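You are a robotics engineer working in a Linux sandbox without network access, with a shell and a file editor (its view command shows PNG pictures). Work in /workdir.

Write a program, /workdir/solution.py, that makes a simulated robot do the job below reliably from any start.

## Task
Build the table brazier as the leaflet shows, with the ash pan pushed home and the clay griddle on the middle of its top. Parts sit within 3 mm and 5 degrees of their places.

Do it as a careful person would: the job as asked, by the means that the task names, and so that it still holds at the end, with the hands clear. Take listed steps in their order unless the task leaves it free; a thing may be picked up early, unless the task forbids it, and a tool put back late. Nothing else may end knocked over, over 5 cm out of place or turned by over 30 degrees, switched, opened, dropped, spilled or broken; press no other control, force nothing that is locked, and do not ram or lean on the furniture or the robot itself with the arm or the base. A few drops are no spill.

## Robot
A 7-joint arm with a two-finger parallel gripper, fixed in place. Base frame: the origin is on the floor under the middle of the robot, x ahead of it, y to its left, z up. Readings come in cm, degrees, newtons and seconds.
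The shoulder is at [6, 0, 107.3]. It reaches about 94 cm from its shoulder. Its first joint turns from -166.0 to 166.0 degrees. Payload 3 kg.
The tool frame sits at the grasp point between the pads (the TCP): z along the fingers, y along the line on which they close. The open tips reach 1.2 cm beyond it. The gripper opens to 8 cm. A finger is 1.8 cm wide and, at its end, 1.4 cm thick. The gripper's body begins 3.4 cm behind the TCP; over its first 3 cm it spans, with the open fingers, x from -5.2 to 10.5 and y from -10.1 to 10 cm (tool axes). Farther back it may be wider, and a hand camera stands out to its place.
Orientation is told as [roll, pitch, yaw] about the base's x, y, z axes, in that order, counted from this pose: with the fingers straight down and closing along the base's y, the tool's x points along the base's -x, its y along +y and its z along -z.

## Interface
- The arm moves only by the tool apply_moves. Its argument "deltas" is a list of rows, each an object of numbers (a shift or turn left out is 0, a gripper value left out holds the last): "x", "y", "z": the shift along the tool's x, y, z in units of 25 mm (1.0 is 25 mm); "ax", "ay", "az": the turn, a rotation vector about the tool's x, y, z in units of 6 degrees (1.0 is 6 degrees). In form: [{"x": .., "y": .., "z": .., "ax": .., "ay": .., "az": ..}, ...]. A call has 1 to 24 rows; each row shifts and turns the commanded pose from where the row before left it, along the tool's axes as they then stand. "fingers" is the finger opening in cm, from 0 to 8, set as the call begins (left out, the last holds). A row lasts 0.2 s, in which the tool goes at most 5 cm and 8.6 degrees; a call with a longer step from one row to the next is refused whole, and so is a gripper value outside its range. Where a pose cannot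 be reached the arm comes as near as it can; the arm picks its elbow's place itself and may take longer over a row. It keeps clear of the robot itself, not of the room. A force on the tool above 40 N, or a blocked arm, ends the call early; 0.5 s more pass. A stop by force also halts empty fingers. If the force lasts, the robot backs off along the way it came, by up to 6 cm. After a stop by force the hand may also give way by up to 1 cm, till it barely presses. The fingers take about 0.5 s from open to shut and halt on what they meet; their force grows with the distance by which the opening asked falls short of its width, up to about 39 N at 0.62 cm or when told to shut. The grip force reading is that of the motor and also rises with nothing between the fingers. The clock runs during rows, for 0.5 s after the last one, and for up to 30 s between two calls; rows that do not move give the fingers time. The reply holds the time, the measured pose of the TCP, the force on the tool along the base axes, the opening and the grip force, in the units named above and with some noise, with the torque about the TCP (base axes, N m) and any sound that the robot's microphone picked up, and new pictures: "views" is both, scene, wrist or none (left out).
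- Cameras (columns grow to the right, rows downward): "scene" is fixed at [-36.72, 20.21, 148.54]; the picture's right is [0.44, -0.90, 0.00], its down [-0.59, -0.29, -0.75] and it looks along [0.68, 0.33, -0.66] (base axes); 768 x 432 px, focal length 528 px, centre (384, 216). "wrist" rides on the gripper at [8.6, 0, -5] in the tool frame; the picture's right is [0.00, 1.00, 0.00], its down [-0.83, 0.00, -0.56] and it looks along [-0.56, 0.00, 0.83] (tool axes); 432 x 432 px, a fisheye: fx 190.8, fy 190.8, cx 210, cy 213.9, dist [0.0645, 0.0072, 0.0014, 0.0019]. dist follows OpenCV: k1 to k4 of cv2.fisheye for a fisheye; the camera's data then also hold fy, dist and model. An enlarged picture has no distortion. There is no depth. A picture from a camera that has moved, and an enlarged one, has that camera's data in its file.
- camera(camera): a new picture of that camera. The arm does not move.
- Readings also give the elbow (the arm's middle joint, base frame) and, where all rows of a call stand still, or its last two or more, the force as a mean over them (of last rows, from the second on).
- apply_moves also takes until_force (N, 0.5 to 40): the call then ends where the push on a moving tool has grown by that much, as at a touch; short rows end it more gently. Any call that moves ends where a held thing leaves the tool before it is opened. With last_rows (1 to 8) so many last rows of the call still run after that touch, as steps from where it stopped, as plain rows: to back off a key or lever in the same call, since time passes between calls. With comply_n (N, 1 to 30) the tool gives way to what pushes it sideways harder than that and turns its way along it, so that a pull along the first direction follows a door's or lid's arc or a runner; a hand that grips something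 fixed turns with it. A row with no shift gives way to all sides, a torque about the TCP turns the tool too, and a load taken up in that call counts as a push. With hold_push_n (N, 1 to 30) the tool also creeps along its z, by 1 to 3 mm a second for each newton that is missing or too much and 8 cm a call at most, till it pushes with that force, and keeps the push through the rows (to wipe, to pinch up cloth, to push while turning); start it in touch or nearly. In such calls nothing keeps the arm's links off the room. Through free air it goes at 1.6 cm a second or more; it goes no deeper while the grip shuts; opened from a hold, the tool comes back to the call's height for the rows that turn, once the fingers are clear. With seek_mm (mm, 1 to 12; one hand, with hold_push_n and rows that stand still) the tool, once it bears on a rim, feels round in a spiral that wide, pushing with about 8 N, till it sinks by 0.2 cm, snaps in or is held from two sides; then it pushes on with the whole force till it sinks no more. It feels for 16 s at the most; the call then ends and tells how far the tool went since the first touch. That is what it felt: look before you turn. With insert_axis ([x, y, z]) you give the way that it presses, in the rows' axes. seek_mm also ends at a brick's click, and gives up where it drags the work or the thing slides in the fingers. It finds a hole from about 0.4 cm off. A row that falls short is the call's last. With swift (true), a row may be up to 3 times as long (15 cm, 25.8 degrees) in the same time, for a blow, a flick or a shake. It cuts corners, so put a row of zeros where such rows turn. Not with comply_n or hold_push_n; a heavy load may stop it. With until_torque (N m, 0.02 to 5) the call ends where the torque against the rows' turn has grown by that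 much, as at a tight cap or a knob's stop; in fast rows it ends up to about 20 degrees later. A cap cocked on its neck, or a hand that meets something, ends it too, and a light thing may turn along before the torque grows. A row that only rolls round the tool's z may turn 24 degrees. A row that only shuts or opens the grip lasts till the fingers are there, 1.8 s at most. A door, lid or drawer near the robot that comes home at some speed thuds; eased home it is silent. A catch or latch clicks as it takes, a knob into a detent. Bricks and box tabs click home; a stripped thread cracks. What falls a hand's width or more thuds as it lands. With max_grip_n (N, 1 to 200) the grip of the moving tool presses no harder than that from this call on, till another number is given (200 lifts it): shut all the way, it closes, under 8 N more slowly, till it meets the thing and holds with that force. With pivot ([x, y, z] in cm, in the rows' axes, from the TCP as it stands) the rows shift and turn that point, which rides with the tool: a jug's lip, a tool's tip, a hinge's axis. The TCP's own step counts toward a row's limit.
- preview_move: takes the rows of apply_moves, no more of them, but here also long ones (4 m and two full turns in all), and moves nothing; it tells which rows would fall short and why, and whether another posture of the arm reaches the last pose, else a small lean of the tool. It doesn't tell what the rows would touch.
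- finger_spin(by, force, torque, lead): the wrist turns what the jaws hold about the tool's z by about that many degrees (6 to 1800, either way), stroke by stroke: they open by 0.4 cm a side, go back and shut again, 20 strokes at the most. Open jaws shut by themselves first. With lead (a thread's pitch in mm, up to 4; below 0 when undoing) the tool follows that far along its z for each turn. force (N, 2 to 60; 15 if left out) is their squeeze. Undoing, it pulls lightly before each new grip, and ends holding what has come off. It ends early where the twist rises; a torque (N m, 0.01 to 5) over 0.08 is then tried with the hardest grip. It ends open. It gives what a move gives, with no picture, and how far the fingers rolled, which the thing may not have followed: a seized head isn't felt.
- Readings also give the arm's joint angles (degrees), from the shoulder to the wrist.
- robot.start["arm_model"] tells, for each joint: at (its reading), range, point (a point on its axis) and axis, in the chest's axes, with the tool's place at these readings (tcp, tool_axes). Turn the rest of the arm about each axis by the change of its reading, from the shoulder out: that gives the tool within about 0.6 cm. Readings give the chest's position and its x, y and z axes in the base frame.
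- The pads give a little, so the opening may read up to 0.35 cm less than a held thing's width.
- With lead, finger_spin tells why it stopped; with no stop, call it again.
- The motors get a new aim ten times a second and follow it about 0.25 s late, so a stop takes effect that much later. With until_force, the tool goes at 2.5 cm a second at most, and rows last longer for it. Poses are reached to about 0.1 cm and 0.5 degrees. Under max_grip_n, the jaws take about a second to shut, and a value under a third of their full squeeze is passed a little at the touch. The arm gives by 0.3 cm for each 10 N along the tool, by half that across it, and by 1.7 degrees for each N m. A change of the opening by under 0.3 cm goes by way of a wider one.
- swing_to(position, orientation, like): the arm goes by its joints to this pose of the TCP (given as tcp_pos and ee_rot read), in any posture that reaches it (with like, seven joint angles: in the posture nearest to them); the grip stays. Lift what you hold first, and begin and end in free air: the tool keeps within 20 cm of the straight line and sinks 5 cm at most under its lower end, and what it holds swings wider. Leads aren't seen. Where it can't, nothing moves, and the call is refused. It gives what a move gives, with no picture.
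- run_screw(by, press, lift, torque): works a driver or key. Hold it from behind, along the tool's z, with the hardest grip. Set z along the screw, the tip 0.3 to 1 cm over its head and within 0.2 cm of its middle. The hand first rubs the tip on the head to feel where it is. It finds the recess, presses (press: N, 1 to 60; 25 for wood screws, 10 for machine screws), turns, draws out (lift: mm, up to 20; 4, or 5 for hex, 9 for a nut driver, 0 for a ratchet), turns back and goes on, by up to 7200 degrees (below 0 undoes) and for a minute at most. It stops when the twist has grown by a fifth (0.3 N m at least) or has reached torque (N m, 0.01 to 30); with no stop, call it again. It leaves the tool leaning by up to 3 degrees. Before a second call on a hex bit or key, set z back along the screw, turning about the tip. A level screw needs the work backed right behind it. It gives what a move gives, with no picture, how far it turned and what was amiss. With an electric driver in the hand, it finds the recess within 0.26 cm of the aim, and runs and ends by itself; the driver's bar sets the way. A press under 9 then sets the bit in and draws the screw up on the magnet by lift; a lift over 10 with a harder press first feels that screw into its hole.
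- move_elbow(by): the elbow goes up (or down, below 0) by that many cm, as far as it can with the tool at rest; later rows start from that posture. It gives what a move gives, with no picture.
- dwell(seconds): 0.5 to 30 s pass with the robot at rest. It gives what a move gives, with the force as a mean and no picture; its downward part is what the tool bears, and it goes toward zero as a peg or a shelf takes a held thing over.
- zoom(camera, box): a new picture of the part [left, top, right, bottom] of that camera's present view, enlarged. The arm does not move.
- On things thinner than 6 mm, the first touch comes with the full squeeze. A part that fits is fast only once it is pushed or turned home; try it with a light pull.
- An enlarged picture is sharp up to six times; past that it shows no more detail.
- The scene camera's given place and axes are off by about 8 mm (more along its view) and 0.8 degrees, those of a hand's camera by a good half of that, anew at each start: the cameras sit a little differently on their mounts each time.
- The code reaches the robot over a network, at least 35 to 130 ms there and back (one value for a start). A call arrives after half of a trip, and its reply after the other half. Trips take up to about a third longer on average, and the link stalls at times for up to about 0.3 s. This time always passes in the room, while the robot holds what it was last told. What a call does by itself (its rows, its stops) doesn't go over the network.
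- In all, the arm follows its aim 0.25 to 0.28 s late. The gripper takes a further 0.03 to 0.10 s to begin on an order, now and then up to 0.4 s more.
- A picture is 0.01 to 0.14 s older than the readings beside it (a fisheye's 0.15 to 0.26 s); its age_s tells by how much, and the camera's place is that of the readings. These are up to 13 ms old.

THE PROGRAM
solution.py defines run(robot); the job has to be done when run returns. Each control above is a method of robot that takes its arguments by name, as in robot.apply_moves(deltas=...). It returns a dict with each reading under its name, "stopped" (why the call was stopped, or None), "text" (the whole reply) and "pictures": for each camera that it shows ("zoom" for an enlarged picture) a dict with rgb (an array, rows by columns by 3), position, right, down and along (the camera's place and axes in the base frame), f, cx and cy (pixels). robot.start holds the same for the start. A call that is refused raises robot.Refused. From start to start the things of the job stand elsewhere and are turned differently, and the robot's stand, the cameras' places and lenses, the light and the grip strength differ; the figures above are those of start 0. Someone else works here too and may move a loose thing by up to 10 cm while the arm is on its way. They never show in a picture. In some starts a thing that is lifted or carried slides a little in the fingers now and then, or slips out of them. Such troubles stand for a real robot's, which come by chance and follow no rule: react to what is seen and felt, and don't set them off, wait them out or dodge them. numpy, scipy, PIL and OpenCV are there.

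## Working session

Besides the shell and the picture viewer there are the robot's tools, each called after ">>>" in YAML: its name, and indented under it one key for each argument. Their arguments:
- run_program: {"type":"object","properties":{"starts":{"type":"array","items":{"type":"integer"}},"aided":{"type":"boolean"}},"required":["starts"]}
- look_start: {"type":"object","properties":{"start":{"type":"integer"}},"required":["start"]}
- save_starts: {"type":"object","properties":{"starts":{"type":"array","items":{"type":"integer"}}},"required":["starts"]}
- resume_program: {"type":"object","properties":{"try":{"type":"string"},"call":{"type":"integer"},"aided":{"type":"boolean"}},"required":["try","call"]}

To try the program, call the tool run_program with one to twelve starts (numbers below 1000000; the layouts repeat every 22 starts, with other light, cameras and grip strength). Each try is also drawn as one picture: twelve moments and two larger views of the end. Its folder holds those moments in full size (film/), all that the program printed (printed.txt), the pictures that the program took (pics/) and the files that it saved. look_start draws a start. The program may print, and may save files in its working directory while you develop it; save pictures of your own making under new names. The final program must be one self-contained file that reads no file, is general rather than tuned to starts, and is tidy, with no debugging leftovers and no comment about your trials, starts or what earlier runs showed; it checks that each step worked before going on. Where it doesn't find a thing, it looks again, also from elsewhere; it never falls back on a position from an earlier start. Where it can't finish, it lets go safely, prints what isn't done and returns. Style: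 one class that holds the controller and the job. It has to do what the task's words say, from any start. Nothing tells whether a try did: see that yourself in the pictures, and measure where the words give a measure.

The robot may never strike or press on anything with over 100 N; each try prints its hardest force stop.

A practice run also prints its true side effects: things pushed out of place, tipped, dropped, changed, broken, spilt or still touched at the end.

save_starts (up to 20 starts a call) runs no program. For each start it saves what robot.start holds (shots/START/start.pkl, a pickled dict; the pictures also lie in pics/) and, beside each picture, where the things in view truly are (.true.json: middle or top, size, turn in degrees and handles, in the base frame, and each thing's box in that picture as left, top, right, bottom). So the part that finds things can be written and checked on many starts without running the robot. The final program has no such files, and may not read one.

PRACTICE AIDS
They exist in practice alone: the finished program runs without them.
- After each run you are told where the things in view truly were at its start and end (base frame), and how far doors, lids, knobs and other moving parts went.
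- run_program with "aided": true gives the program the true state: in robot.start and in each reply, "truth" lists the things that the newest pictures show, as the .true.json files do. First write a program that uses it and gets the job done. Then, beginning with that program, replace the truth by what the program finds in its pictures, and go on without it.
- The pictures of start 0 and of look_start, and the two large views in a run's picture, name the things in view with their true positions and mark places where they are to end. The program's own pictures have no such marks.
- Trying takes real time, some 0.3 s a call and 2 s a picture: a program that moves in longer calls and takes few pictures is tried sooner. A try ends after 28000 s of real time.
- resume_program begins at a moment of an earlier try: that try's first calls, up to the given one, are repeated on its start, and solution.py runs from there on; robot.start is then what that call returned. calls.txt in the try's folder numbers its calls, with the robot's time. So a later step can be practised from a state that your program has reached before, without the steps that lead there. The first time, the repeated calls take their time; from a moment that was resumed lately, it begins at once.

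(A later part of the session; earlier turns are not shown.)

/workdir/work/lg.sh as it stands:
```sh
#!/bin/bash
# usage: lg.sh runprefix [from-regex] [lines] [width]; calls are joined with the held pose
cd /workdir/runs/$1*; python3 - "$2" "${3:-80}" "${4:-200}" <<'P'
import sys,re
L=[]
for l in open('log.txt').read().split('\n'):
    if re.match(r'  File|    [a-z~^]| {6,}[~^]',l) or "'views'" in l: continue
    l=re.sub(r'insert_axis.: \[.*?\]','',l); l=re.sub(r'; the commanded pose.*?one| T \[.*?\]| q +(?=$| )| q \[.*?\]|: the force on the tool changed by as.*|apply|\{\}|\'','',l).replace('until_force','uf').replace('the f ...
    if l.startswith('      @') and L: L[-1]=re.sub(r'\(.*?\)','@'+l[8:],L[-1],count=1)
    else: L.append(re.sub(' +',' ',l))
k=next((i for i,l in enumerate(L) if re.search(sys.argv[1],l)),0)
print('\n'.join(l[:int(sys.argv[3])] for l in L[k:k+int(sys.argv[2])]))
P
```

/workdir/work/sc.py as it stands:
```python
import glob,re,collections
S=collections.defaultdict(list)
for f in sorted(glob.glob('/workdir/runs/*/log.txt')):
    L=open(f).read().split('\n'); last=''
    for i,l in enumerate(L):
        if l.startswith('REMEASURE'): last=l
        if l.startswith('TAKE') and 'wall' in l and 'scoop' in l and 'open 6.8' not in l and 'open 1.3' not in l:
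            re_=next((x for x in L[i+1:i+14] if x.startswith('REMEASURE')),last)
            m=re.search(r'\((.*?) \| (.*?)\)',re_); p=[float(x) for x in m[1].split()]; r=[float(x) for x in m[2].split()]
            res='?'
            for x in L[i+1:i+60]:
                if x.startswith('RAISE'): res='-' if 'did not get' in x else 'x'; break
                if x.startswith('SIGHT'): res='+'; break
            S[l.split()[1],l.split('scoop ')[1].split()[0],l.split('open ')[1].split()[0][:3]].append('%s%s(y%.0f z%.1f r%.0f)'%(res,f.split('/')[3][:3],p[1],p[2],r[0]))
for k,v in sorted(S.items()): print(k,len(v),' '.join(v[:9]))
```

View /workdir/work/m1.png

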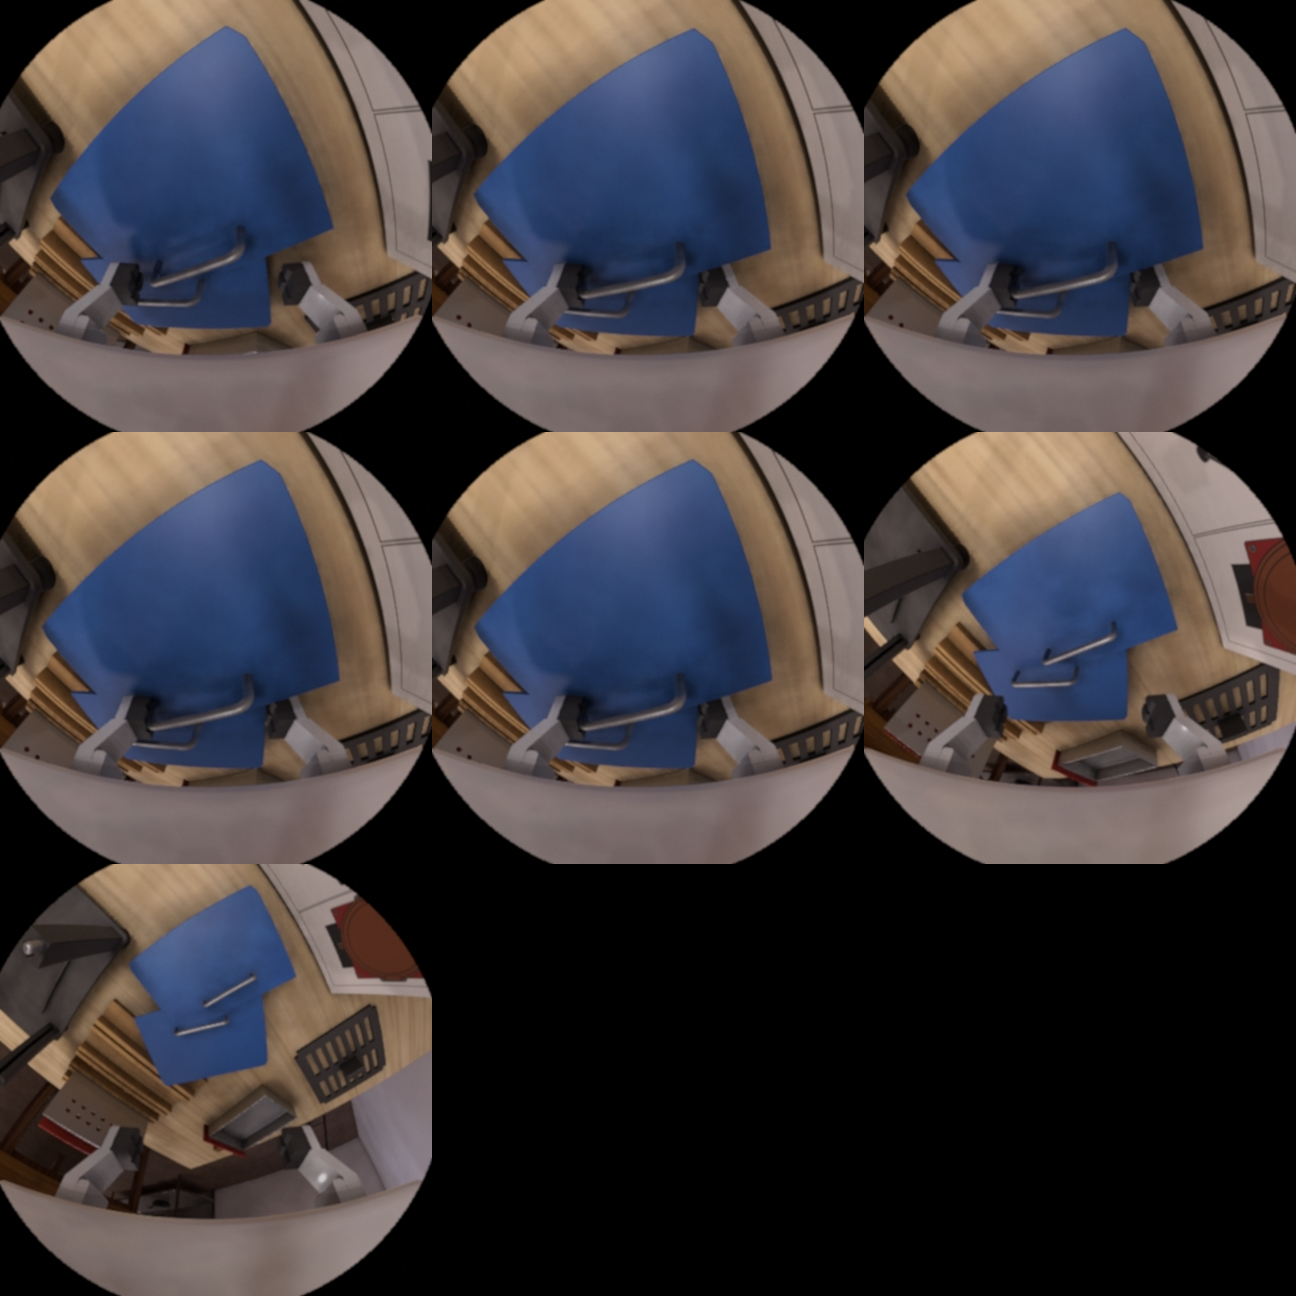

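```bash
cd /workdir/work; ./lg.sh 051_start400 'INSTALL griddle' 100 165 | grep -v 'BASE' | cut -c1-165
```

```text
INSTALL griddle call 257 cpu 123
ROUND call 257
 #258 t540.1 7 (-17.58 -6.50 14.50 | -0.0 9.9 5.1) F [0.3, -0.9, 0.6] w 4.15 0.0 
REMEASURE griddle True (-20.45 -6.69 0.12 | -0.0 -0.0 21.0) change (-0.04 0.03 -0.00 | 0.0 0.0 -0.1) err [-0.1 0. -0. ] tilt 0/0 d039_re_griddle
TAKE griddle (-7.68 0.08 2.79 | 0.0 -15.0 -90.0) open 2.65 scoop 0 short 0.0
 #261 t548.7 24 {fingers: 2.65} (-25.75 -7.67 11.90 | 9.6 -6.5 -168.8) F [-0.3, 0.1, 0.3] w 2.69 0.0 
 #262 t551.9 13 {fingers: 2.65} (-27.62 -9.24 9.00 | 0.0 -15.0 -68.8) F [0.1, 0.0, 0.5] w 2.69 0.0 
REMEASURE griddle True (-20.44 -6.68 0.12 | -0.0 -0.0 21.3) change (0.01 0.00 -0.00 | 0.0 -0.0 0.3) err [-0. 0. -0.] tilt 0/0 d040_re_griddle
 #265 t555.1 3 {uf: 6} (-27.66 -9.52 5.48 | 0.1 -15.1 -68.6) F [-0.8, -0.2, 0.8] w 2.69 0.1
 #266 t557.1 7 {uf: 5} (-27.49 -9.42 2.95 | 0.1 -15.1 -68.5) F [-0.2, 0.1, -0.3] w 2.69 0.1 
 #267 t558.7 4 {fingers: 0.0} (-27.49 -9.43 2.96 | 0.1 -15.1 -68.5) F [0.23, -0.01, 0.01] w 0.0 17.0
RAISE in take the fingers did not get the griddle
PRINT the fingers did not get the griddle
 #268 t561.0 5 {uf: 10, fingers: 1.5} (-27.49 -9.50 6.82 | 0.1 -15.1 -68.6) F [0.7, -0.2, 0.1] w 1.49 0.1
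ROUND call 268
 #269 t566.9 24 (-22.39 -7.37 14.62 | 8.8 3.8 120.2) F [0.2, -0.7, 0.3] w 1.49 0.0 
 #270 t570.5 15 (-17.95 -6.42 14.56 | -0.1 10.0 5.1) F [0.3, -0.7, 0.3] w 1.49 0.1 
REMEASURE griddle True (-26.58 0.78 0.13 | -0.0 -0.0 22.3) change (-3.00 9.19 0.01 | -0.0 0.0 0.9) err [-0.1 -0. -0. ] tilt 0/0 d041_re_griddle
 route -0.7 41
 #273 t577.2 5 (-27.38 0.50 14.60 | -0.0 -5.0 12.0) F [-0.5, -0.7, 0.4] w 1.49 0.1
REMEASURE griddle True (-26.56 0.80 0.13 | -0.0 -0.0 22.5) change (0.03 0.00 -0.00 | -0.0 0.0 0.2) err [-0. -0. -0.] tilt 0/0 d042_re_griddle
TAKE griddle (-7.68 0.00 2.60 | 0.0 -0.0 -90.0) open 2.65 scoop 0 short 0.0
 #276 t587.8 24 {fingers: 2.65} (-33.60 -1.80 36.38 | -14.5 -7.7 -164.7) F [0.2, 0.0, -0.2] w 2.59 0.1 
 #277 t591.5 15 {fingers: 2.65} (-33.51 -2.08 8.75 | 0.1 -0.1 -67.6) F [0.9, -1.1, 0.5] w 2.59 0.0 
REMEASURE griddle True (-26.56 0.80 0.13 | -0.0 -0.0 23.0) change (-0.00 0.01 0.00 | -0.0 -0.0 0.5) err [-0. 0. -0.] tilt 0/0 d043_re_griddle
 #280 t594.6 3 {uf: 6} (-33.53 -2.23 5.42 | 0.1 -0.1 -66.7) F [0.3, 0.3, 0.0] w 2.59 0.0
 #281 t596.7 7 {uf: 5} (-33.56 -2.28 2.69 | 0.1 -0.1 -66.7) F [-0.7, 0.6, -0.2] w 2.59 0.0 
 #282 t598.3 4 {fingers: 0.0} (-33.54 -2.29 2.69 | 0.1 -0.1 -66.8) F [0.05, -0.43, 0.09] w 0.99 21.8
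 #283 t600.1 6 {uf: 15} @(-26.66 0.78 3.16 | 0.0 0.2 23.3) F [-1.0, -0.4, -2.7] w 0.99 21.9
 #284 t601.3 3 (-33.62 -2.36 5.76 | -0.2 -0.1 -66.7) F [-0.21, -0.13, -2.61] w 0.99 22.1
SIGHT griddle base (0.00 0.00 0.00 | -0.0 0.0 -0.0) item (-26.65 0.85 3.14 | 0.4 0.3 24.4) from grip (-0.07 0.05 -0.08 | 0.1 0.4 -1.0) [0.78/137] err [-0.1 0. -0. ] 
 route -0.7 32
 #286 t611.1 18 (-7.50 -0.24 16.81 | 0.4 -0.1 -91.1) F [-0.3, 0.4, -2.4] w 0.99 22.3 
SIGHT griddle base (-0.05 0.16 0.00 | -0.0 0.0 0.0) item (0.20 -0.38 14.32 | -0.2 0.1 0.0) from grip (-0.09 0.04 -0.14 | 0.5 0.2 -1.2) [0.70/138, 0.79/141] err [-0.1
 #290 t621.6 3 {uf: 6} @(-0.06 0.20 13.49 | -0.1 0.1 0.0) F [-1.0, 0.3, -2.9] w 0.99 21.8
 #291 t622.4 1 {uf: 6} @(-0.01 -0.09 13.55 | -0.1 0.1 0.0) F [0.0, -1.0, -2.0] w 0.99 22.3
 #292 t623.2 1 {uf: 6} @(-0.03 0.05 13.46 | -0.2 0.1 0.0) F [-0.4, 0.1, -3.1] w 0.99 21.9
 #293 t624.1 1 {uf: 6} @(0.04 -0.00 13.48 | -0.2 0.1 0.0) F [0.4, -0.4, -1.8] w 0.99 22.5
 #294 t625.8 10 {uf: 4} @(0.02 0.02 13.21 | -0.1 0.1 0.0) F [0.4, 0.8, -2.1] w 0.99 22.0 STOP 5
 #295 t627.2 3 {fingers: 2.65} (-7.64 0.01 15.74 | 0.4 -0.4 -91.2) F [0.02, -0.03, -0.14] w 2.69 0.1
 #296 t630.1 5 {uf: 10} (-7.65 -0.07 21.47 | 0.4 -0.4 -91.2) F [0.0, -0.2, 0.4] w 2.69 0.1
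ROUND call 296
 route -0.7 65
 #297 t638.1 24 (-4.46 -6.34 21.50 | -8.7 26.6 87.2) F [-0.2, 0.0, -0.6] w 2.69 0.1 
 #298 t641.9 15 (-0.81 0.26 27.66 | -0.0 -5.0 -20.1) F [0.9, -0.3, -0.2] w 2.69 0.0 
REMEASURE griddle True (0.05 0.17 13.10 | 0.2 -0.4 -0.9) change (0.05 0.17 0.10 | 0.2 -0.4 -0.9) err [-0.1 -0. -0.1] tilt 0/0 d046_re_griddle
 #301 t645.6 9 (-3.22 -2.63 26.86 | -0.0 -19.9 39.5) F [-0.2, 0.7, 0.4] w 2.69 0.1 
REMEASURE griddle True (0.06 0.16 13.12 | -0.1 0.2 -1.7) change (0.00 -0.01 0.02 | -0.3 0.6 -0.8) err [-0.1 0. -0. ] tilt 0/0 d047_re_griddle
TAKE griddle (7.68 -0.00 2.60 | 0.0 -0.0 90.0) open 2.65 scoop 0 short 0.0
 #304 t652.1 8 {fingers: 2.65} (7.73 -0.03 21.65 | -0.0 0.2 88.4) F [0.2, 0.9, -0.3] w 2.69 0.0 
REMEASURE griddle True (0.07 0.15 13.10 | -0.0 0.1 -1.4) change (0.01 -0.01 -0.02 | 0.1 -0.1 0.3) err [-0.1 0. -0. ] tilt 0/0 d048_re_griddle
 #307 t655.3 3 {uf: 6} (7.82 -0.04 18.47 | -0.1 0.1 88.7) F [0.8, 1.3, -0.8] w 2.69 0.1
 #308 t657.3 7 {uf: 5} (7.87 0.07 15.69 | -0.0 0.1 88.7) F [-0.3, 0.2, 0.0] w 2.69 0.0 
 #309 t658.9 4 {fingers: 0.0} (7.87 0.08 15.70 | -0.0 0.1 88.7) F [0.15, 0.2, 0.14] w 1.04 21.4
 #310 t660.1 3 {uf: 15} @(0.17 0.10 14.30 | 0.1 0.0 -1.3) F [0.2, -0.3, -3.4] w 1.04 21.8
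 #311 t661.4 3 (7.91 0.05 16.90 | -0.0 0.0 88.7) F [-0.25, 0.06, -2.45] w 1.04 22.2
SIGHT griddle base (0.00 0.00 0.00 | 0.0 0.0 -0.0) item (0.12 0.07 14.32 | -0.3 -0.3 -0.6) from grip (0.02 0.03 -0.10 | 0.3 0.2 -0.7) [0.73/139] err [-0. 0. -0.] til
 #313 t664.2 2 (7.76 0.03 16.73 | 0.4 -0.1 89.2) F [0.0, -0.1, -2.3] w 1.04 21.7
SIGHT griddle base (0.04 -0.03 0.00 | 0.0 0.0 -0.5) item (-0.06 0.03 14.16 | -0.1 0.1 1.1) from grip (-0.07 0.05 -0.07 | 0.3 0.1 -1.3) [0.72/139, 0.78/143] err [0.1 
 #317 t674.8 2 {uf: 6} @(0.01 -0.09 13.45 | 0.2 0.1 0.3) F [-0.4, -1.1, -2.0] w 1.04 22.0
 #318 t675.7 1 {uf: 6} @(0.03 0.06 13.48 | 0.1 0.1 0.3) F [-0.4, -0.6, -2.1] w 1.04 21.8
 #319 t676.5 1 {uf: 6} @(0.10 -0.03 13.51 | 0.1 0.1 0.3) F [0.3, 0.3, -2.9] w 1.04 22.3
 #320 t677.4 1 {uf: 6} @(-0.01 -0.01 13.54 | 0.1 0.1 0.3) F [-0.4, -0.4, -3.6] w 1.04 22.2
 #321 t679.4 11 {uf: 4} @(-0.13 0.04 13.17 | 0.1 0.1 0.3) F [0.0, -0.1, -1.4] w 1.04 22.5 STOP 7
 #322 t680.8 3 {fingers: 2.65} (7.66 0.02 15.75 | 0.5 -0.3 88.9) F [0.23, 0.25, -0.29] w 2.7 0.1
 #323 t683.7 5 {uf: 10} (7.72 0.08 21.54 | 0.5 -0.3 88.9) F [0.1, 0.3, 0.2] w 2.7 0.0
ROUND call 323
 #324 t687.6 15 (2.40 -0.93 27.33 | -0.0 9.9 -20.4) F [-0.2, 0.7, -0.8] w 2.7 0.0 
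REMEASURE griddle True (-0.19 0.02 13.09 | 0.1 -0.3 -1.2) change (-0.19 0.02 0.09 | 0.1 -0.3 -1.2) err [-0.1 0. -0. ] tilt 0/0 d051_re_griddle
 #327 t691.5 10 (-3.35 -2.77 26.94 | 0.1 -20.0 39.7) F [-0.2, -0.5, 1.1] w 2.7 0.0 
REMEASURE griddle True (-0.18 -0.01 13.11 | -0.1 0.2 -1.6) change (0.02 -0.02 0.02 | -0.2 0.5 -0.5) err [-0.1 0.1 -0. ] tilt 0/0 d052_re_griddle
TAKE griddle (-7.68 0.00 2.60 | 0.0 -0.0 90.0) open 2.65 scoop 0 short 0.0
 #330 t698.1 8 {fingers: 2.65} (-7.76 0.23 21.74 | 0.4 0.3 88.2) F [-0.4, -1.0, 0.3] w 2.7 0.0 
REMEASURE griddle True (-0.18 -0.01 13.10 | -0.1 0.1 -1.8) change (-0.00 0.00 -0.01 | -0.0 -0.0 -0.2) err [-0.1 0.1 -0. ] tilt 0/0 d053_re_griddle
 #333 t701.4 3 {uf: 6} (-7.81 0.12 18.20 | -0.0 -0.1 88.1) F [-0.4, 0.5, -0.3] w 2.7 0.1
 #334 t703.5 7 {uf: 5} (-7.60 0.33 15.81 | -0.0 -0.1 88.1) F [0.5, -0.7, -0.1] w 2.7 0.0 
 #335 t705.1 4 {fingers: 0.0} (-7.60 0.32 15.82 | -0.0 -0.1 88.1) F [-0.04, 0.32, 0.37] w 0.99 21.9
 #336 t706.3 3 {uf: 15} @(-0.00 0.04 14.33 | -0.2 -0.1 -1.6) F [1.0, -0.3, -2.7] w 0.99 21.6
 #337 t707.5 3 (-7.61 0.38 17.02 | -0.1 0.0 88.6) F [-0.05, -0.11, -2.48] w 0.99 22.2
SIGHT griddle base (0.00 0.00 0.00 | 0.0 0.0 0.0) item (0.05 0.01 14.32 | -0.5 0.4 -2.5) from grip (-0.03 -0.09 -0.00 | -0.5 0.5 1.1) [0.79/127] err [-0.1 -0. -0. ] 
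 #339 t710.1 2 (-7.79 0.05 16.93 | -0.4 -0.3 90.6) F [0.2, 0.7, -2.9] w 0.99 22.0
SIGHT griddle base (0.06 -0.02 -0.01 | 0.0 0.0 0.0) item (-0.12 0.01 14.18 | -0.0 0.1 -0.9) from grip (-0.10 -0.11 0.05 | -0.5 0.3 1.5) [0.81/128, 0.79/139] err [-0.
 #343 t719.2 2 {uf: 6} @(-0.02 -0.04 13.44 | 0.2 -0.1 -0.1) F [0.1, 0.6, -2.0] w 0.99 22.4
 #344 t720.9 10 {uf: 4} @(0.01 -0.11 13.14 | 0.2 -0.1 -0.1) F [-0.1, 0.7, -2.5] w 0.99 21.9 STOP 6
 #345 t722.4 3 {fingers: 2.65} (-7.71 -0.16 15.85 | -0.7 -0.5 91.8) F [0.15, 0.11, -0.4] w 2.71 0.1
 #346 t725.3 5 {uf: 10} (-7.71 -0.20 21.57 | -0.6 -0.5 91.8) F [0.5, -0.2, -1.1] w 2.71 0.1
ROUND call 346
 #347 t729.3 16 (-0.82 0.28 27.64 | 0.3 -5.0 -20.8) F [-0.1, 0.6, -0.8] w 2.71 0.1 
REMEASURE griddle True (0.08 -0.09 13.05 | 0.1 -0.3 1.9) change (0.08 -0.09 0.05 | 0.1 -0.3 1.9) err [-0. 0. -0.1] tilt 0/0 d056_re_griddle
```

```bash
cd /workdir/work; python3 sc.py 2>&1 | tail -25 | cut -c1-150; cat xdrop2.py e25.py ed.py
```

```text
('draught', '0', '7.4') 6 +037(y-10 z2.5 r-90) -051(y-1 z1.2 r97) -051(y-1 z1.3 r98) -051(y-1 z1.2 r97) -051(y-1 z1.2 r97) -051(y-1 z1.3 r98)
('draught', '60', '8') 10 -037(y-5 z2.4 r-90) -037(y-6 z2.4 r-90) -037(y-6 z2.5 r90) -037(y-5 z2.4 r-90) -037(y-5 z2.4 r90) -037(y-6 z2.5 r90) -037(y-
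('handle', '15', '3') 2 +037(y-3 z1.9 r15) +046(y-2 z0.8 r3)
('handle', '45', '8') 7 -046(y-3 z0.2 r-66) -046(y-4 z0.2 r-70) -046(y14 z0.1 r-75) -046(y14 z0.1 r-75) -046(y14 z0.1 r-75) -046(y14 z0.2 r-75) -046(y
('handle', '60', '8') 24 -046(y-2 z0.1 r-64) -046(y-3 z0.2 r-68) x046(y-4 z0.2 r-70) -046(y-5 z0.2 r-75) -046(y-6 z0.2 r-76) -046(y-6 z0.1 r-75) -046(
('pierced', '0', '2.6') 5 +036(y-8 z2.1 r48) x036(y-11 z1.5 r-20) -037(y-11 z2.0 r25) -037(y-12 z2.0 r25) -037(y-12 z2.0 r24)
('pierced', '30', '8') 1 -037(y-13 z2.0 r24)
class _Stop(BaseException): pass
def EXPERIMENT(b):
    rng = np.random.default_rng(int(abs(hash(tuple(np.round(b.reply['ft_force'] + b.reply['tcp_pos'], 2)))) % 2 ** 31))
    step = rng.choice(len(DROP_P), p=DROP_P); send = b.send; state = []
    def dropping(poses, **options):
        it = b.held
        if it and not state and len(b.done) == step and len(poses) > 6 and options.get('until_force') in (None, 5) and gap(poses[-1], b.tool())[0] > 8:
            k = int(rng.integers(1, min(8, len(poses) - 2))) if rng.random() < 0.6 else int(rng.integers(1, len(poses) - 1))
            send(poses[:k]); _log('DROP', it.kind, k, 'of', len(poses), _rel(it.pose)); state.append(1); b.held = None
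            send(poses[k:k + 2], fingers=it.grip.width + (0.5 if it.grip.width < 1 else 0.9)); b.dropped = it
            raise RuntimeError('forced drop')
        return send(poses, **options)
    b.send = dropping
    install = b.install
    def inst(*a):
        r = install(*a)
        if len(b.done) > step and state: _print('recovered', STEPS[step][0], step); raise _Stop
        return r
    b.install = inst
    try: b.build()
    except _Stop: pass
DROP_P = (0.35, 0.15, 0.25, 0.25)
from off import *
# e25.py RUN/stateN.pkl : what the planner would do
for f in sys.argv[1:]:
    b,views=builder('/workdir/runs/'+f); B=inverse(b.base.pose); log=[]
    if not views: put(b,b.base.pose@shift(0,0,25)@DOWN)
    kind,place=STEPS[len(b.done)]
    it=b.choose(kind); print(f,[(rel(B@t.pose),int(b.cover(t,t.pose)),t is it) for t in b.things if t.kind==kind])
    class Stop(Exception): pass
    def take(item,grip,views):
        log.append('TAKE %s open %.1f scoop %.0f short %.1f cost %.2f merit %.1f'%(rel(grip.carried@DOWN),grip.opening,gap(grip.pose,grip.carried)[1],grip.short,grip.cost,b.holds(item,[item.pose],[grip])[0,0]))
        if not grip.feel: raise Stop
    def slide(item,press,off,views): log.append('SLIDE %s %s at %s'%((B[:3,:3]@off).round(1),'shove'*(press.way is not None),rel(B@press.pose@DOWN))); item.pose=shift(*off)@item.pose
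    def put_down(pose): log.append('PUT '+rel(B@pose)); it.pose=pose
    b.take,b.slide,b.put_down=take,slide,put_down; t=time.time()
    try:
        for _ in range(3): b.advance(it,place,[])
    except Stop: pass
    except RuntimeError as e: log.append(str(e))
    print('   %.0fs'%(time.time()-t),*log,flush=True)
import glob
def path(f): return f if '/' in f else glob.glob('/workdir/src/'+f+'*')[0]
def sub(f,a,b,n=1):
    f=path(f); s=open(f).read(); assert s.count(a)>=1,(f,a); assert n!=1 or s.count(a)==1,('many',f,a); open(f,'w').write(s.replace(a,b))
def cut(f,a,b,new):
    f=path(f); s=open(f).read(); i=s.index(a); j=s.index(b,i+1) if b else len(s); open(f,'w').write(s[:i]+new+s[j:])
```

```bash
cd /workdir/src; cat f_find.py | cut -c1-175
```

```text
# ---------------------------------------------------------------- finding the parts

ROUGH, FINE = (1.5, 1.1, 0.8, 0.6, 0.4, 0.3, 0.2), (0.5, 0.4, 0.3, 0.2, 0.15, 0.1, 0.07, 0.05)
FLAT, IN_SLOT, PROPPED = (3, 3, 0.01, 0, 0, 20), (3, 2, 0.01, 0.4, 0, 10), (3, 3, 1, 10, 8, 20)
BUILT_IN, ANYHOW = (0.3, 0.3, 0.3, 1.5, 1.5, 3), (2, 2, 2, 15, 15, 15)
SLOT = np.array([[(-7.5, -0.8, -0.1), (7.5, 0.8, 1.4)]])
NEXT_SLOTS = [shift(x) for x in (0, -1.5, 1.5)]      # the grate looks much the same one slot on
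IN_RACK = shift(z=RACK_FLOOR)
HANDLE_ON_TOP = shift(0, 4.35, 2.43) @ turn(X, 105)
SURE = {"base": 0.6, "ash pan": 0.33, "pot frame": 0.5, "griddle": 0.5, "grate": 0.5}
RESTS = {"base": [(np.eye(4), 360)], "ash pan": [(shift(y=-4.65), 360)], "grate": [(np.eye(4), 180)],
         "pot frame": [(np.eye(4), 90)], "griddle": [(np.eye(4), 180)], "draught wall": [(IN_RACK, 180)],
         "handle wall": [(HANDLE_ON_TOP, 360)]}


def thing(kind, pose, fallen=False, placed=False):
    return Record(kind=kind, part=(FALLEN if fallen else SHAPES)[kind], pose=pose, fallen=fallen, placed=placed)


def become(item, other):
    item.part, item.pose, item.placed, item.fallen = other.part, other.pose, other.placed, other.fallen


def middle(item):
    return carry(item.pose, (item.part.boxes.min((0, 1)) + item.part.boxes.max((0, 1))) / 2)


def points_of(item):
    return carry(item.pose, item.part.points)


def lies(item):
    return item.kind.endswith("wall") and slant(item.pose[:3, 2]) > 30


def lies_flat(item):
    return abs(item.pose[2, 1]) > 0.9


def screens_of(things, *left_out):
    return [(other.pose, other.part.boxes) for other in things if all(other is not item for item in left_out)]


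def settled(views, item, reaches, screens):
    """The item as it fits the views best, resting as it does now, with its share of matched outline."""
    result = thing(item.kind, item.pose, item.fallen, item.placed)
    part, freedom, pivot = result.part, FLAT, shift(*middle(item))
    if item.placed or item.fallen:
        freedom = ANYHOW if item.fallen else BUILT_IN
    elif lies(item):
        freedom, pivot = PROPPED, item.pose @ shift(z=WALL_HEIGHT / 2) @ turn(X, -90)
    elif item.kind.endswith("wall"):
        part, freedom, pivot = cornered(part), IN_SLOT, item.pose
        screens = screens + [(item.pose, SLOT)]
    result.pose, _ = fit(views, part, item.pose, freedom, reaches, screens, pivot)
    share, result.count = support(views, result.part, result.pose, screens)
    tint = tinted(views, result.part, result.pose, screens)
    if item.kind == "pierced wall" and (item.fallen or item.placed):      # it mirrors what is round it
        share, tint = 0.7 * share + 0.3 * support(views, VENTS, result.pose, screens)[0], tint + 0.25
    result.score = share * result.count / (result.count + 15) * ramp(tint, 0, 0.7)
    return result


def convincing(item):
    """The score above which a fit is believed."""
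    if item.placed:
        return 0.33
    return 0.58 if item.fallen and item.kind == "pierced wall" else SURE.get(item.kind, 0.42)


def rocked(views, item, screens):
    """The fit of a fallen item, tipped this way and that about its edges till it gets no better."""
    size = np.ptp(item.part.boxes, axis=(0, 1))
    sides = np.eye(3)[np.argsort(size)[1:]]
    while item.fallen and item.score < 0.75:
        centre = carry(inverse(item.pose), middle(item))
        edges = [(shift(*centre + end * size * across), along) for along, across in (sides, sides[::-1]) for end in (0.5, -0.5)]
        guesses = [item.pose @ edge @ turn(along, angle) @ inverse(edge) for edge, along in edges for angle in (10, -10, 22, -22)]
        best = max((settled(views, thing(item.kind, guess, True), ROUGH[2:] + FINE[4:6], screens) for guess in guesses),
                   key=lambda fitted: fitted.score)
        if best.score < item.score + 0.02:
            break
        item = best
    return item


def in_fingers(views, item, pads, screens):
    """The pose of a held item, which may have turned about the pads or slid between them."""
    edge_on = item.grip.width < 0.5
    part = cornered(item.part) if edge_on else item.part
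    down = unit(pads[:3, :3] @ (pads[2, :3] * (-1, 0, -1)))
    near, far = ([view for view in views if view.name == name] for name in ("wrist", "scene"))
    clues = [(near, part, True), (far, item.part, not edge_on)] + [(far, VENTS, False)] * (item.kind == "pierced wall")

    def attempt(guess, reaches, seen=views):
        pose, _ = fit(seen, part, guess, item.grip.play, reaches, screens, pads)
        away, turned = np.linalg.norm(carry(pose @ inverse(item.pose), pads[:3, 3]) - pads[:3, 3]), gap(pose, item.pose)[1]
        shares, counts = np.transpose([support(group, marks, pose, screens, evenly) for group, marks, evenly in clues])
        change = away / 8 + turned / 50
        doubt = min(change, 0.08) + change / 6 + edge_on * np.clip(turned - 1, 0, 2) / 25
        return np.average(shares, weights=np.minimum(counts, 60) + 1) - doubt / (1 + edge_on * (counts[1] > 60)), pose

    tried = [attempt(item.pose, reaches) for reaches in (FINE, FINE[3:], FINE[5:])]
    if max(score for score, _ in tried) < 0.78:
        moves = list(product((0,), (0,), (0, 3, -3, 6, -6, 10, -10, 15, -15, 22, -22, 30, -30)))
        moves += product((0.7, 1.4, 2.1, 2.8), (0,), (0, 7, -7, 16, -16))
        facing = far if edge_on and support(far, item.part, item.pose, screens)[1] > 60 else []
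        if facing:
            moves += product((0, 1.2), (1, -1), (0, 8, -8, 18, -18))
        guesses = [shift(*slid * down + side * np.cross(down, pads[:3, 1])) @ pads @ turn(Y, angle) @ inverse(pads) @ item.pose
                   for slid, side, angle in moves]
        rough = [attempt(guess, (0.8, 0.6, 0.4, 0.3, 0.15, 0.08), facing or views) for guess in guesses]
        rough.sort(key=lambda fitted: -fitted[0])
        tried += [attempt(pose, reaches) for _, pose in rough[:3] for reaches in (FINE, FINE[4:])]
    return max(tried, key=lambda fitted: fitted[0])[1]


def true_up(view, base, screens):
    """Corrects the place of a view's camera by the base, whose pose is known. Tells whether that went well."""
    start, best = view.camera, (0, view.camera)
    for pitch, yaw in sorted(product(np.arange(-2, 2.1, 0.5), repeat=2), key=np.linalg.norm):
        view.camera = start @ turn(X, pitch) @ turn(Y, yaw)
        view.camera = view.camera @ fit([view], base.part, base.pose, np.zeros(6), ROUGH[1:] + FINE[4:], screens,
                                        lens_freedom=(0.5, 0.5, 1, 1, 1, 0.7))[1]
        share, count = support([view], base.part, base.pose, screens)
        if count > 60 and share > best[0]:
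            best = share, view.camera
        if best[0] > 0.78:
            break
    share, view.camera = best
    return share > 0.5


def twins(item):
    """Poses in which a part looks nearly as it does in this one."""
    if item.kind == "griddle":
        moves = [turn(Z, angle) for angle in range(0, 180, 12)]
    elif item.kind == "base":
        moves = QUARTERS
    elif item.kind == "grate":
        moves = [quarter @ slot for quarter in QUARTERS[:2] for slot in NEXT_SLOTS]
    elif item.kind.endswith("wall") and item.fallen:
        moves = [shift(z=WALL_HEIGHT / 2) @ turn(axis, 180) @ shift(z=-WALL_HEIGHT / 2) for axis in (0 * X, X, Y, Z)]
    elif item.kind == "handle wall" and lies(item):
        about = shift(*middle(item))
        return [about @ quarter @ inverse(about) @ item.pose for quarter in QUARTERS]
    elif item.kind == "handle wall":
        moves = QUARTERS[::2]
    elif item.kind == "ash pan":
        moves = [np.eye(4), shift(y=12) @ turn(Z, 180)]
    else:
        moves = QUARTERS[:1]
    return [item.pose @ move for move in moves]


def nearest(views, point, count):
    """The views that show a point best."""
    def remoteness(view):
        local = carry(inverse(view.camera), point)
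        return np.linalg.norm(local) + 100 * (not in_picture(view, local, project(view, local), 25) or local[1] > 0.3 * local[2])
    return sorted(views, key=remoteness)[:count]


def overlaps(item, others):
    """Does the item take up room that another thing has?"""
    blocks = blocks_at(item.pose, item.part.boxes)
    return any(np.linalg.norm(middle(other) - middle(item)) < 1.5
               or clearance(blocks, blocks_at(other.pose, other.part.boxes)) < -0.7
               for other in others if "rack" not in (item.kind, other.kind))


def best_of(views, kind, guesses, others, fallen=False):
    """The best of the fits that begin at these guesses, or None."""
    screens = screens_of(others)

    def ranked(poses, reaches):
        items = [thing(kind, pose, fallen) for pose in poses]
        items = [settled(nearest(views, middle(item), 4), item, reaches, screens) for item in items]
        return sorted((item for item in items if fallen and item.score > 0.72 or not overlaps(item, others)),
                      key=lambda item: -item.score)

    first = ranked(guesses, ROUGH)[:4 if fallen else 2]
    if first and first[0].score < 0.7:
        first += [rocked(nearest(views, middle(item), 4), item, screens) for item in first if fallen]
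    second = ranked([pose for item in first for pose in twins(item)], ROUGH[1:] + FINE[4:6])
    return second[0] if second else None


def table_edge(views, base, screens):
    """The table, found by its front edge, which runs along before the base."""
    part = SHAPES["table"]
    poses = [fit(views, part, base.pose @ turn(Z, yaw) @ shift(y=y), (0, 2, 0, 0, 0, 5), ROUGH + FINE[4:], screens)[0]
             for y in np.arange(-29, -10, 2.5) for yaw in (0, -7, 7)]
    return thing("table", max(poses, key=lambda pose: np.prod(support(views, part, pose, screens))))


def search(views, kind, centre, radius, others):
    """The likeliest part of this kind round a point on the table, or None."""
    wide = [view for view in views if view.dist is not None]
    screens = screens_of([other for other in others if other.kind != "rack"])
    guesses = [pose for rest, period in RESTS.get(kind, ())
               for pose in likely_poses(wide, SHAPES[kind], rest, np.arange(0, period, 10), centre, radius, screens)]
    racked = [other for other in others if other.kind.endswith("wall") and not lies(other) and not other.placed]
    for wall in racked[:1]:
        level = shift(*wall.pose[:3, 3]) @ turn(Z, heading(wall.pose[:3, 0]))
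        for half in QUARTERS[::2]:
            if kind == "rack":
                guesses += [level @ half @ shift(0, -slot, -RACK_FLOOR) for slot in RACK_SLOTS]
            elif kind.endswith("wall"):
                guesses += [level @ shift(y=y) @ half for y in np.arange(-12, 12.1, 1.2) if abs(y) > 2]
    if kind.endswith("wall"):
        guesses += [rack.pose @ shift(0, slot, RACK_FLOOR) @ half for rack in others if rack.kind == "rack"
                    for slot in RACK_SLOTS for half in QUARTERS[::2]]
    if kind == "base":
        guesses += [pose @ turn(Z, angle) for pose in guesses[:3] for angle in range(10, 90, 10)]
    return best_of(views, kind, guesses, others)


def leaning_poses(others):
    """Poses in which a wall stands in the rack or leans on one that does."""
    poses = [rack.pose @ shift(0, slot, RACK_FLOOR) for rack in others if rack.kind == "rack" for slot in RACK_SLOTS]
    for wall in (other for other in others if other.kind.endswith("wall") and not lies(other)):
        for half, foot, away in product(QUARTERS[::2], (0, RACK_TOP - RACK_FLOOR), np.arange(1.5, 8.6, 1)):
            angle = max(np.arctan2(away, WALL_HEIGHT - foot), np.arcsin(away / WALL_HEIGHT))
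            poses.append(wall.pose @ half @ shift(0, away + 2 * SHEET, foot) @ turn(X, np.degrees(angle)))
    return poses


def vented_poses(view, count=3):
    """Poses of the pierced wall that go with the likeliest double rows of spots in a view."""
    grey = view.rgb.mean(-1)
    ring = np.array([np.roll(grey, step, (0, 1)) for step in np.round(circle(0, 0, 3.7, 12)).astype(int)])
    contrast = np.abs(cv2.GaussianBlur(grey, (0, 0), 0.7) - np.median(ring, 0)) - 1.5 * ring.std(0)
    spots = np.argwhere((contrast == cv2.dilate(contrast, np.ones((5, 5)))) & (contrast > 4))[:, ::-1]
    spots = spots[np.linalg.norm(spots - (view.cx, view.cy), axis=1) < 1.05 * view.f]
    if len(spots) < 8:
        return []
    lens = np.array([(view.f, 0, view.cx), (0, view.f, view.cy), (0, 0, 1)])
    rays = cv2.fisheye.undistortPoints(spots[None].astype(float), lens, np.array(view.dist))[0]
    tree = KDTree(rays)
    near = tree.query(rays, 7)[1]
    origin, along, up = np.array([(rays[n[0]], rays[a] - rays[n[0]], rays[b] - rays[n[0]])
                                  for n in near for a in n[1:] for b in n[1:] if a != b]).transpose(1, 0, 2)[:, :, None]
    columns, rows = np.tile(np.arange(-3, 4), 2)[:, None], np.repeat((0, 1), 7)[:, None]
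    misses, partners = tree.query(origin + columns * along + rows * up)
    hits = ramp(misses / np.minimum(*np.linalg.norm([along, up], axis=3)), 0.5, 0.1)
    hits *= np.abs(np.sum(unit(along) * unit(up), 2)) < 0.85
    poses = []
    for n in np.argsort(-hits.sum(1))[:count]:
        if hits[n].sum() > 7:
            _, turns, shifts, _ = cv2.solvePnPGeneric(HOLES[hits[n] > 0], rays[partners[n, hits[n] > 0]], np.eye(3), None,
                                                      flags=cv2.SOLVEPNP_IPPE)
            poses += [view.camera @ nudge(np.r_[offset[:, 0], angles[:, 0]]) for angles, offset in zip(turns, shifts)]
    return [pose @ flip for pose in poses if np.isfinite(pose).all() for flip in (np.eye(4), shift(z=12.5) @ turn(X, 180))]


def search_fallen(views, kind, centre, radius, others):
    """The likeliest part of this kind round a point, however it lies there, or None."""
    part = FALLEN[kind]
    tint = GREY if part.tints[0] == METAL else part.tints[0]
    kin = {BLUE: (BLUE,), RED: (RED, CLAY), CLAY: (RED, CLAY)}.get(tint, (ANY, IRON, METAL, PAPER))
    alike = [(other.pose, other.part.boxes[np.isin(other.part.box_owners, other.part.owners[np.isin(other.part.tints, kin)])])
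             for other in others if other.kind != "rack"]
    wide = [view for view in views if view.dist is not None]
    guesses = tumbled_poses(wide, part, UPRIGHT if kind.endswith("wall") else np.eye(4), tint, centre, radius,
                            screens_of(others), alike)
    if kind.endswith("wall"):
        guesses += leaning_poses(others)
    if kind == "pierced wall":
        guesses += [pose for view in wide for pose in vented_poses(view) if -3 < pose[2, 3] - centre[2] < 25]
    return best_of(views, kind, guesses, others, fallen=True)
```

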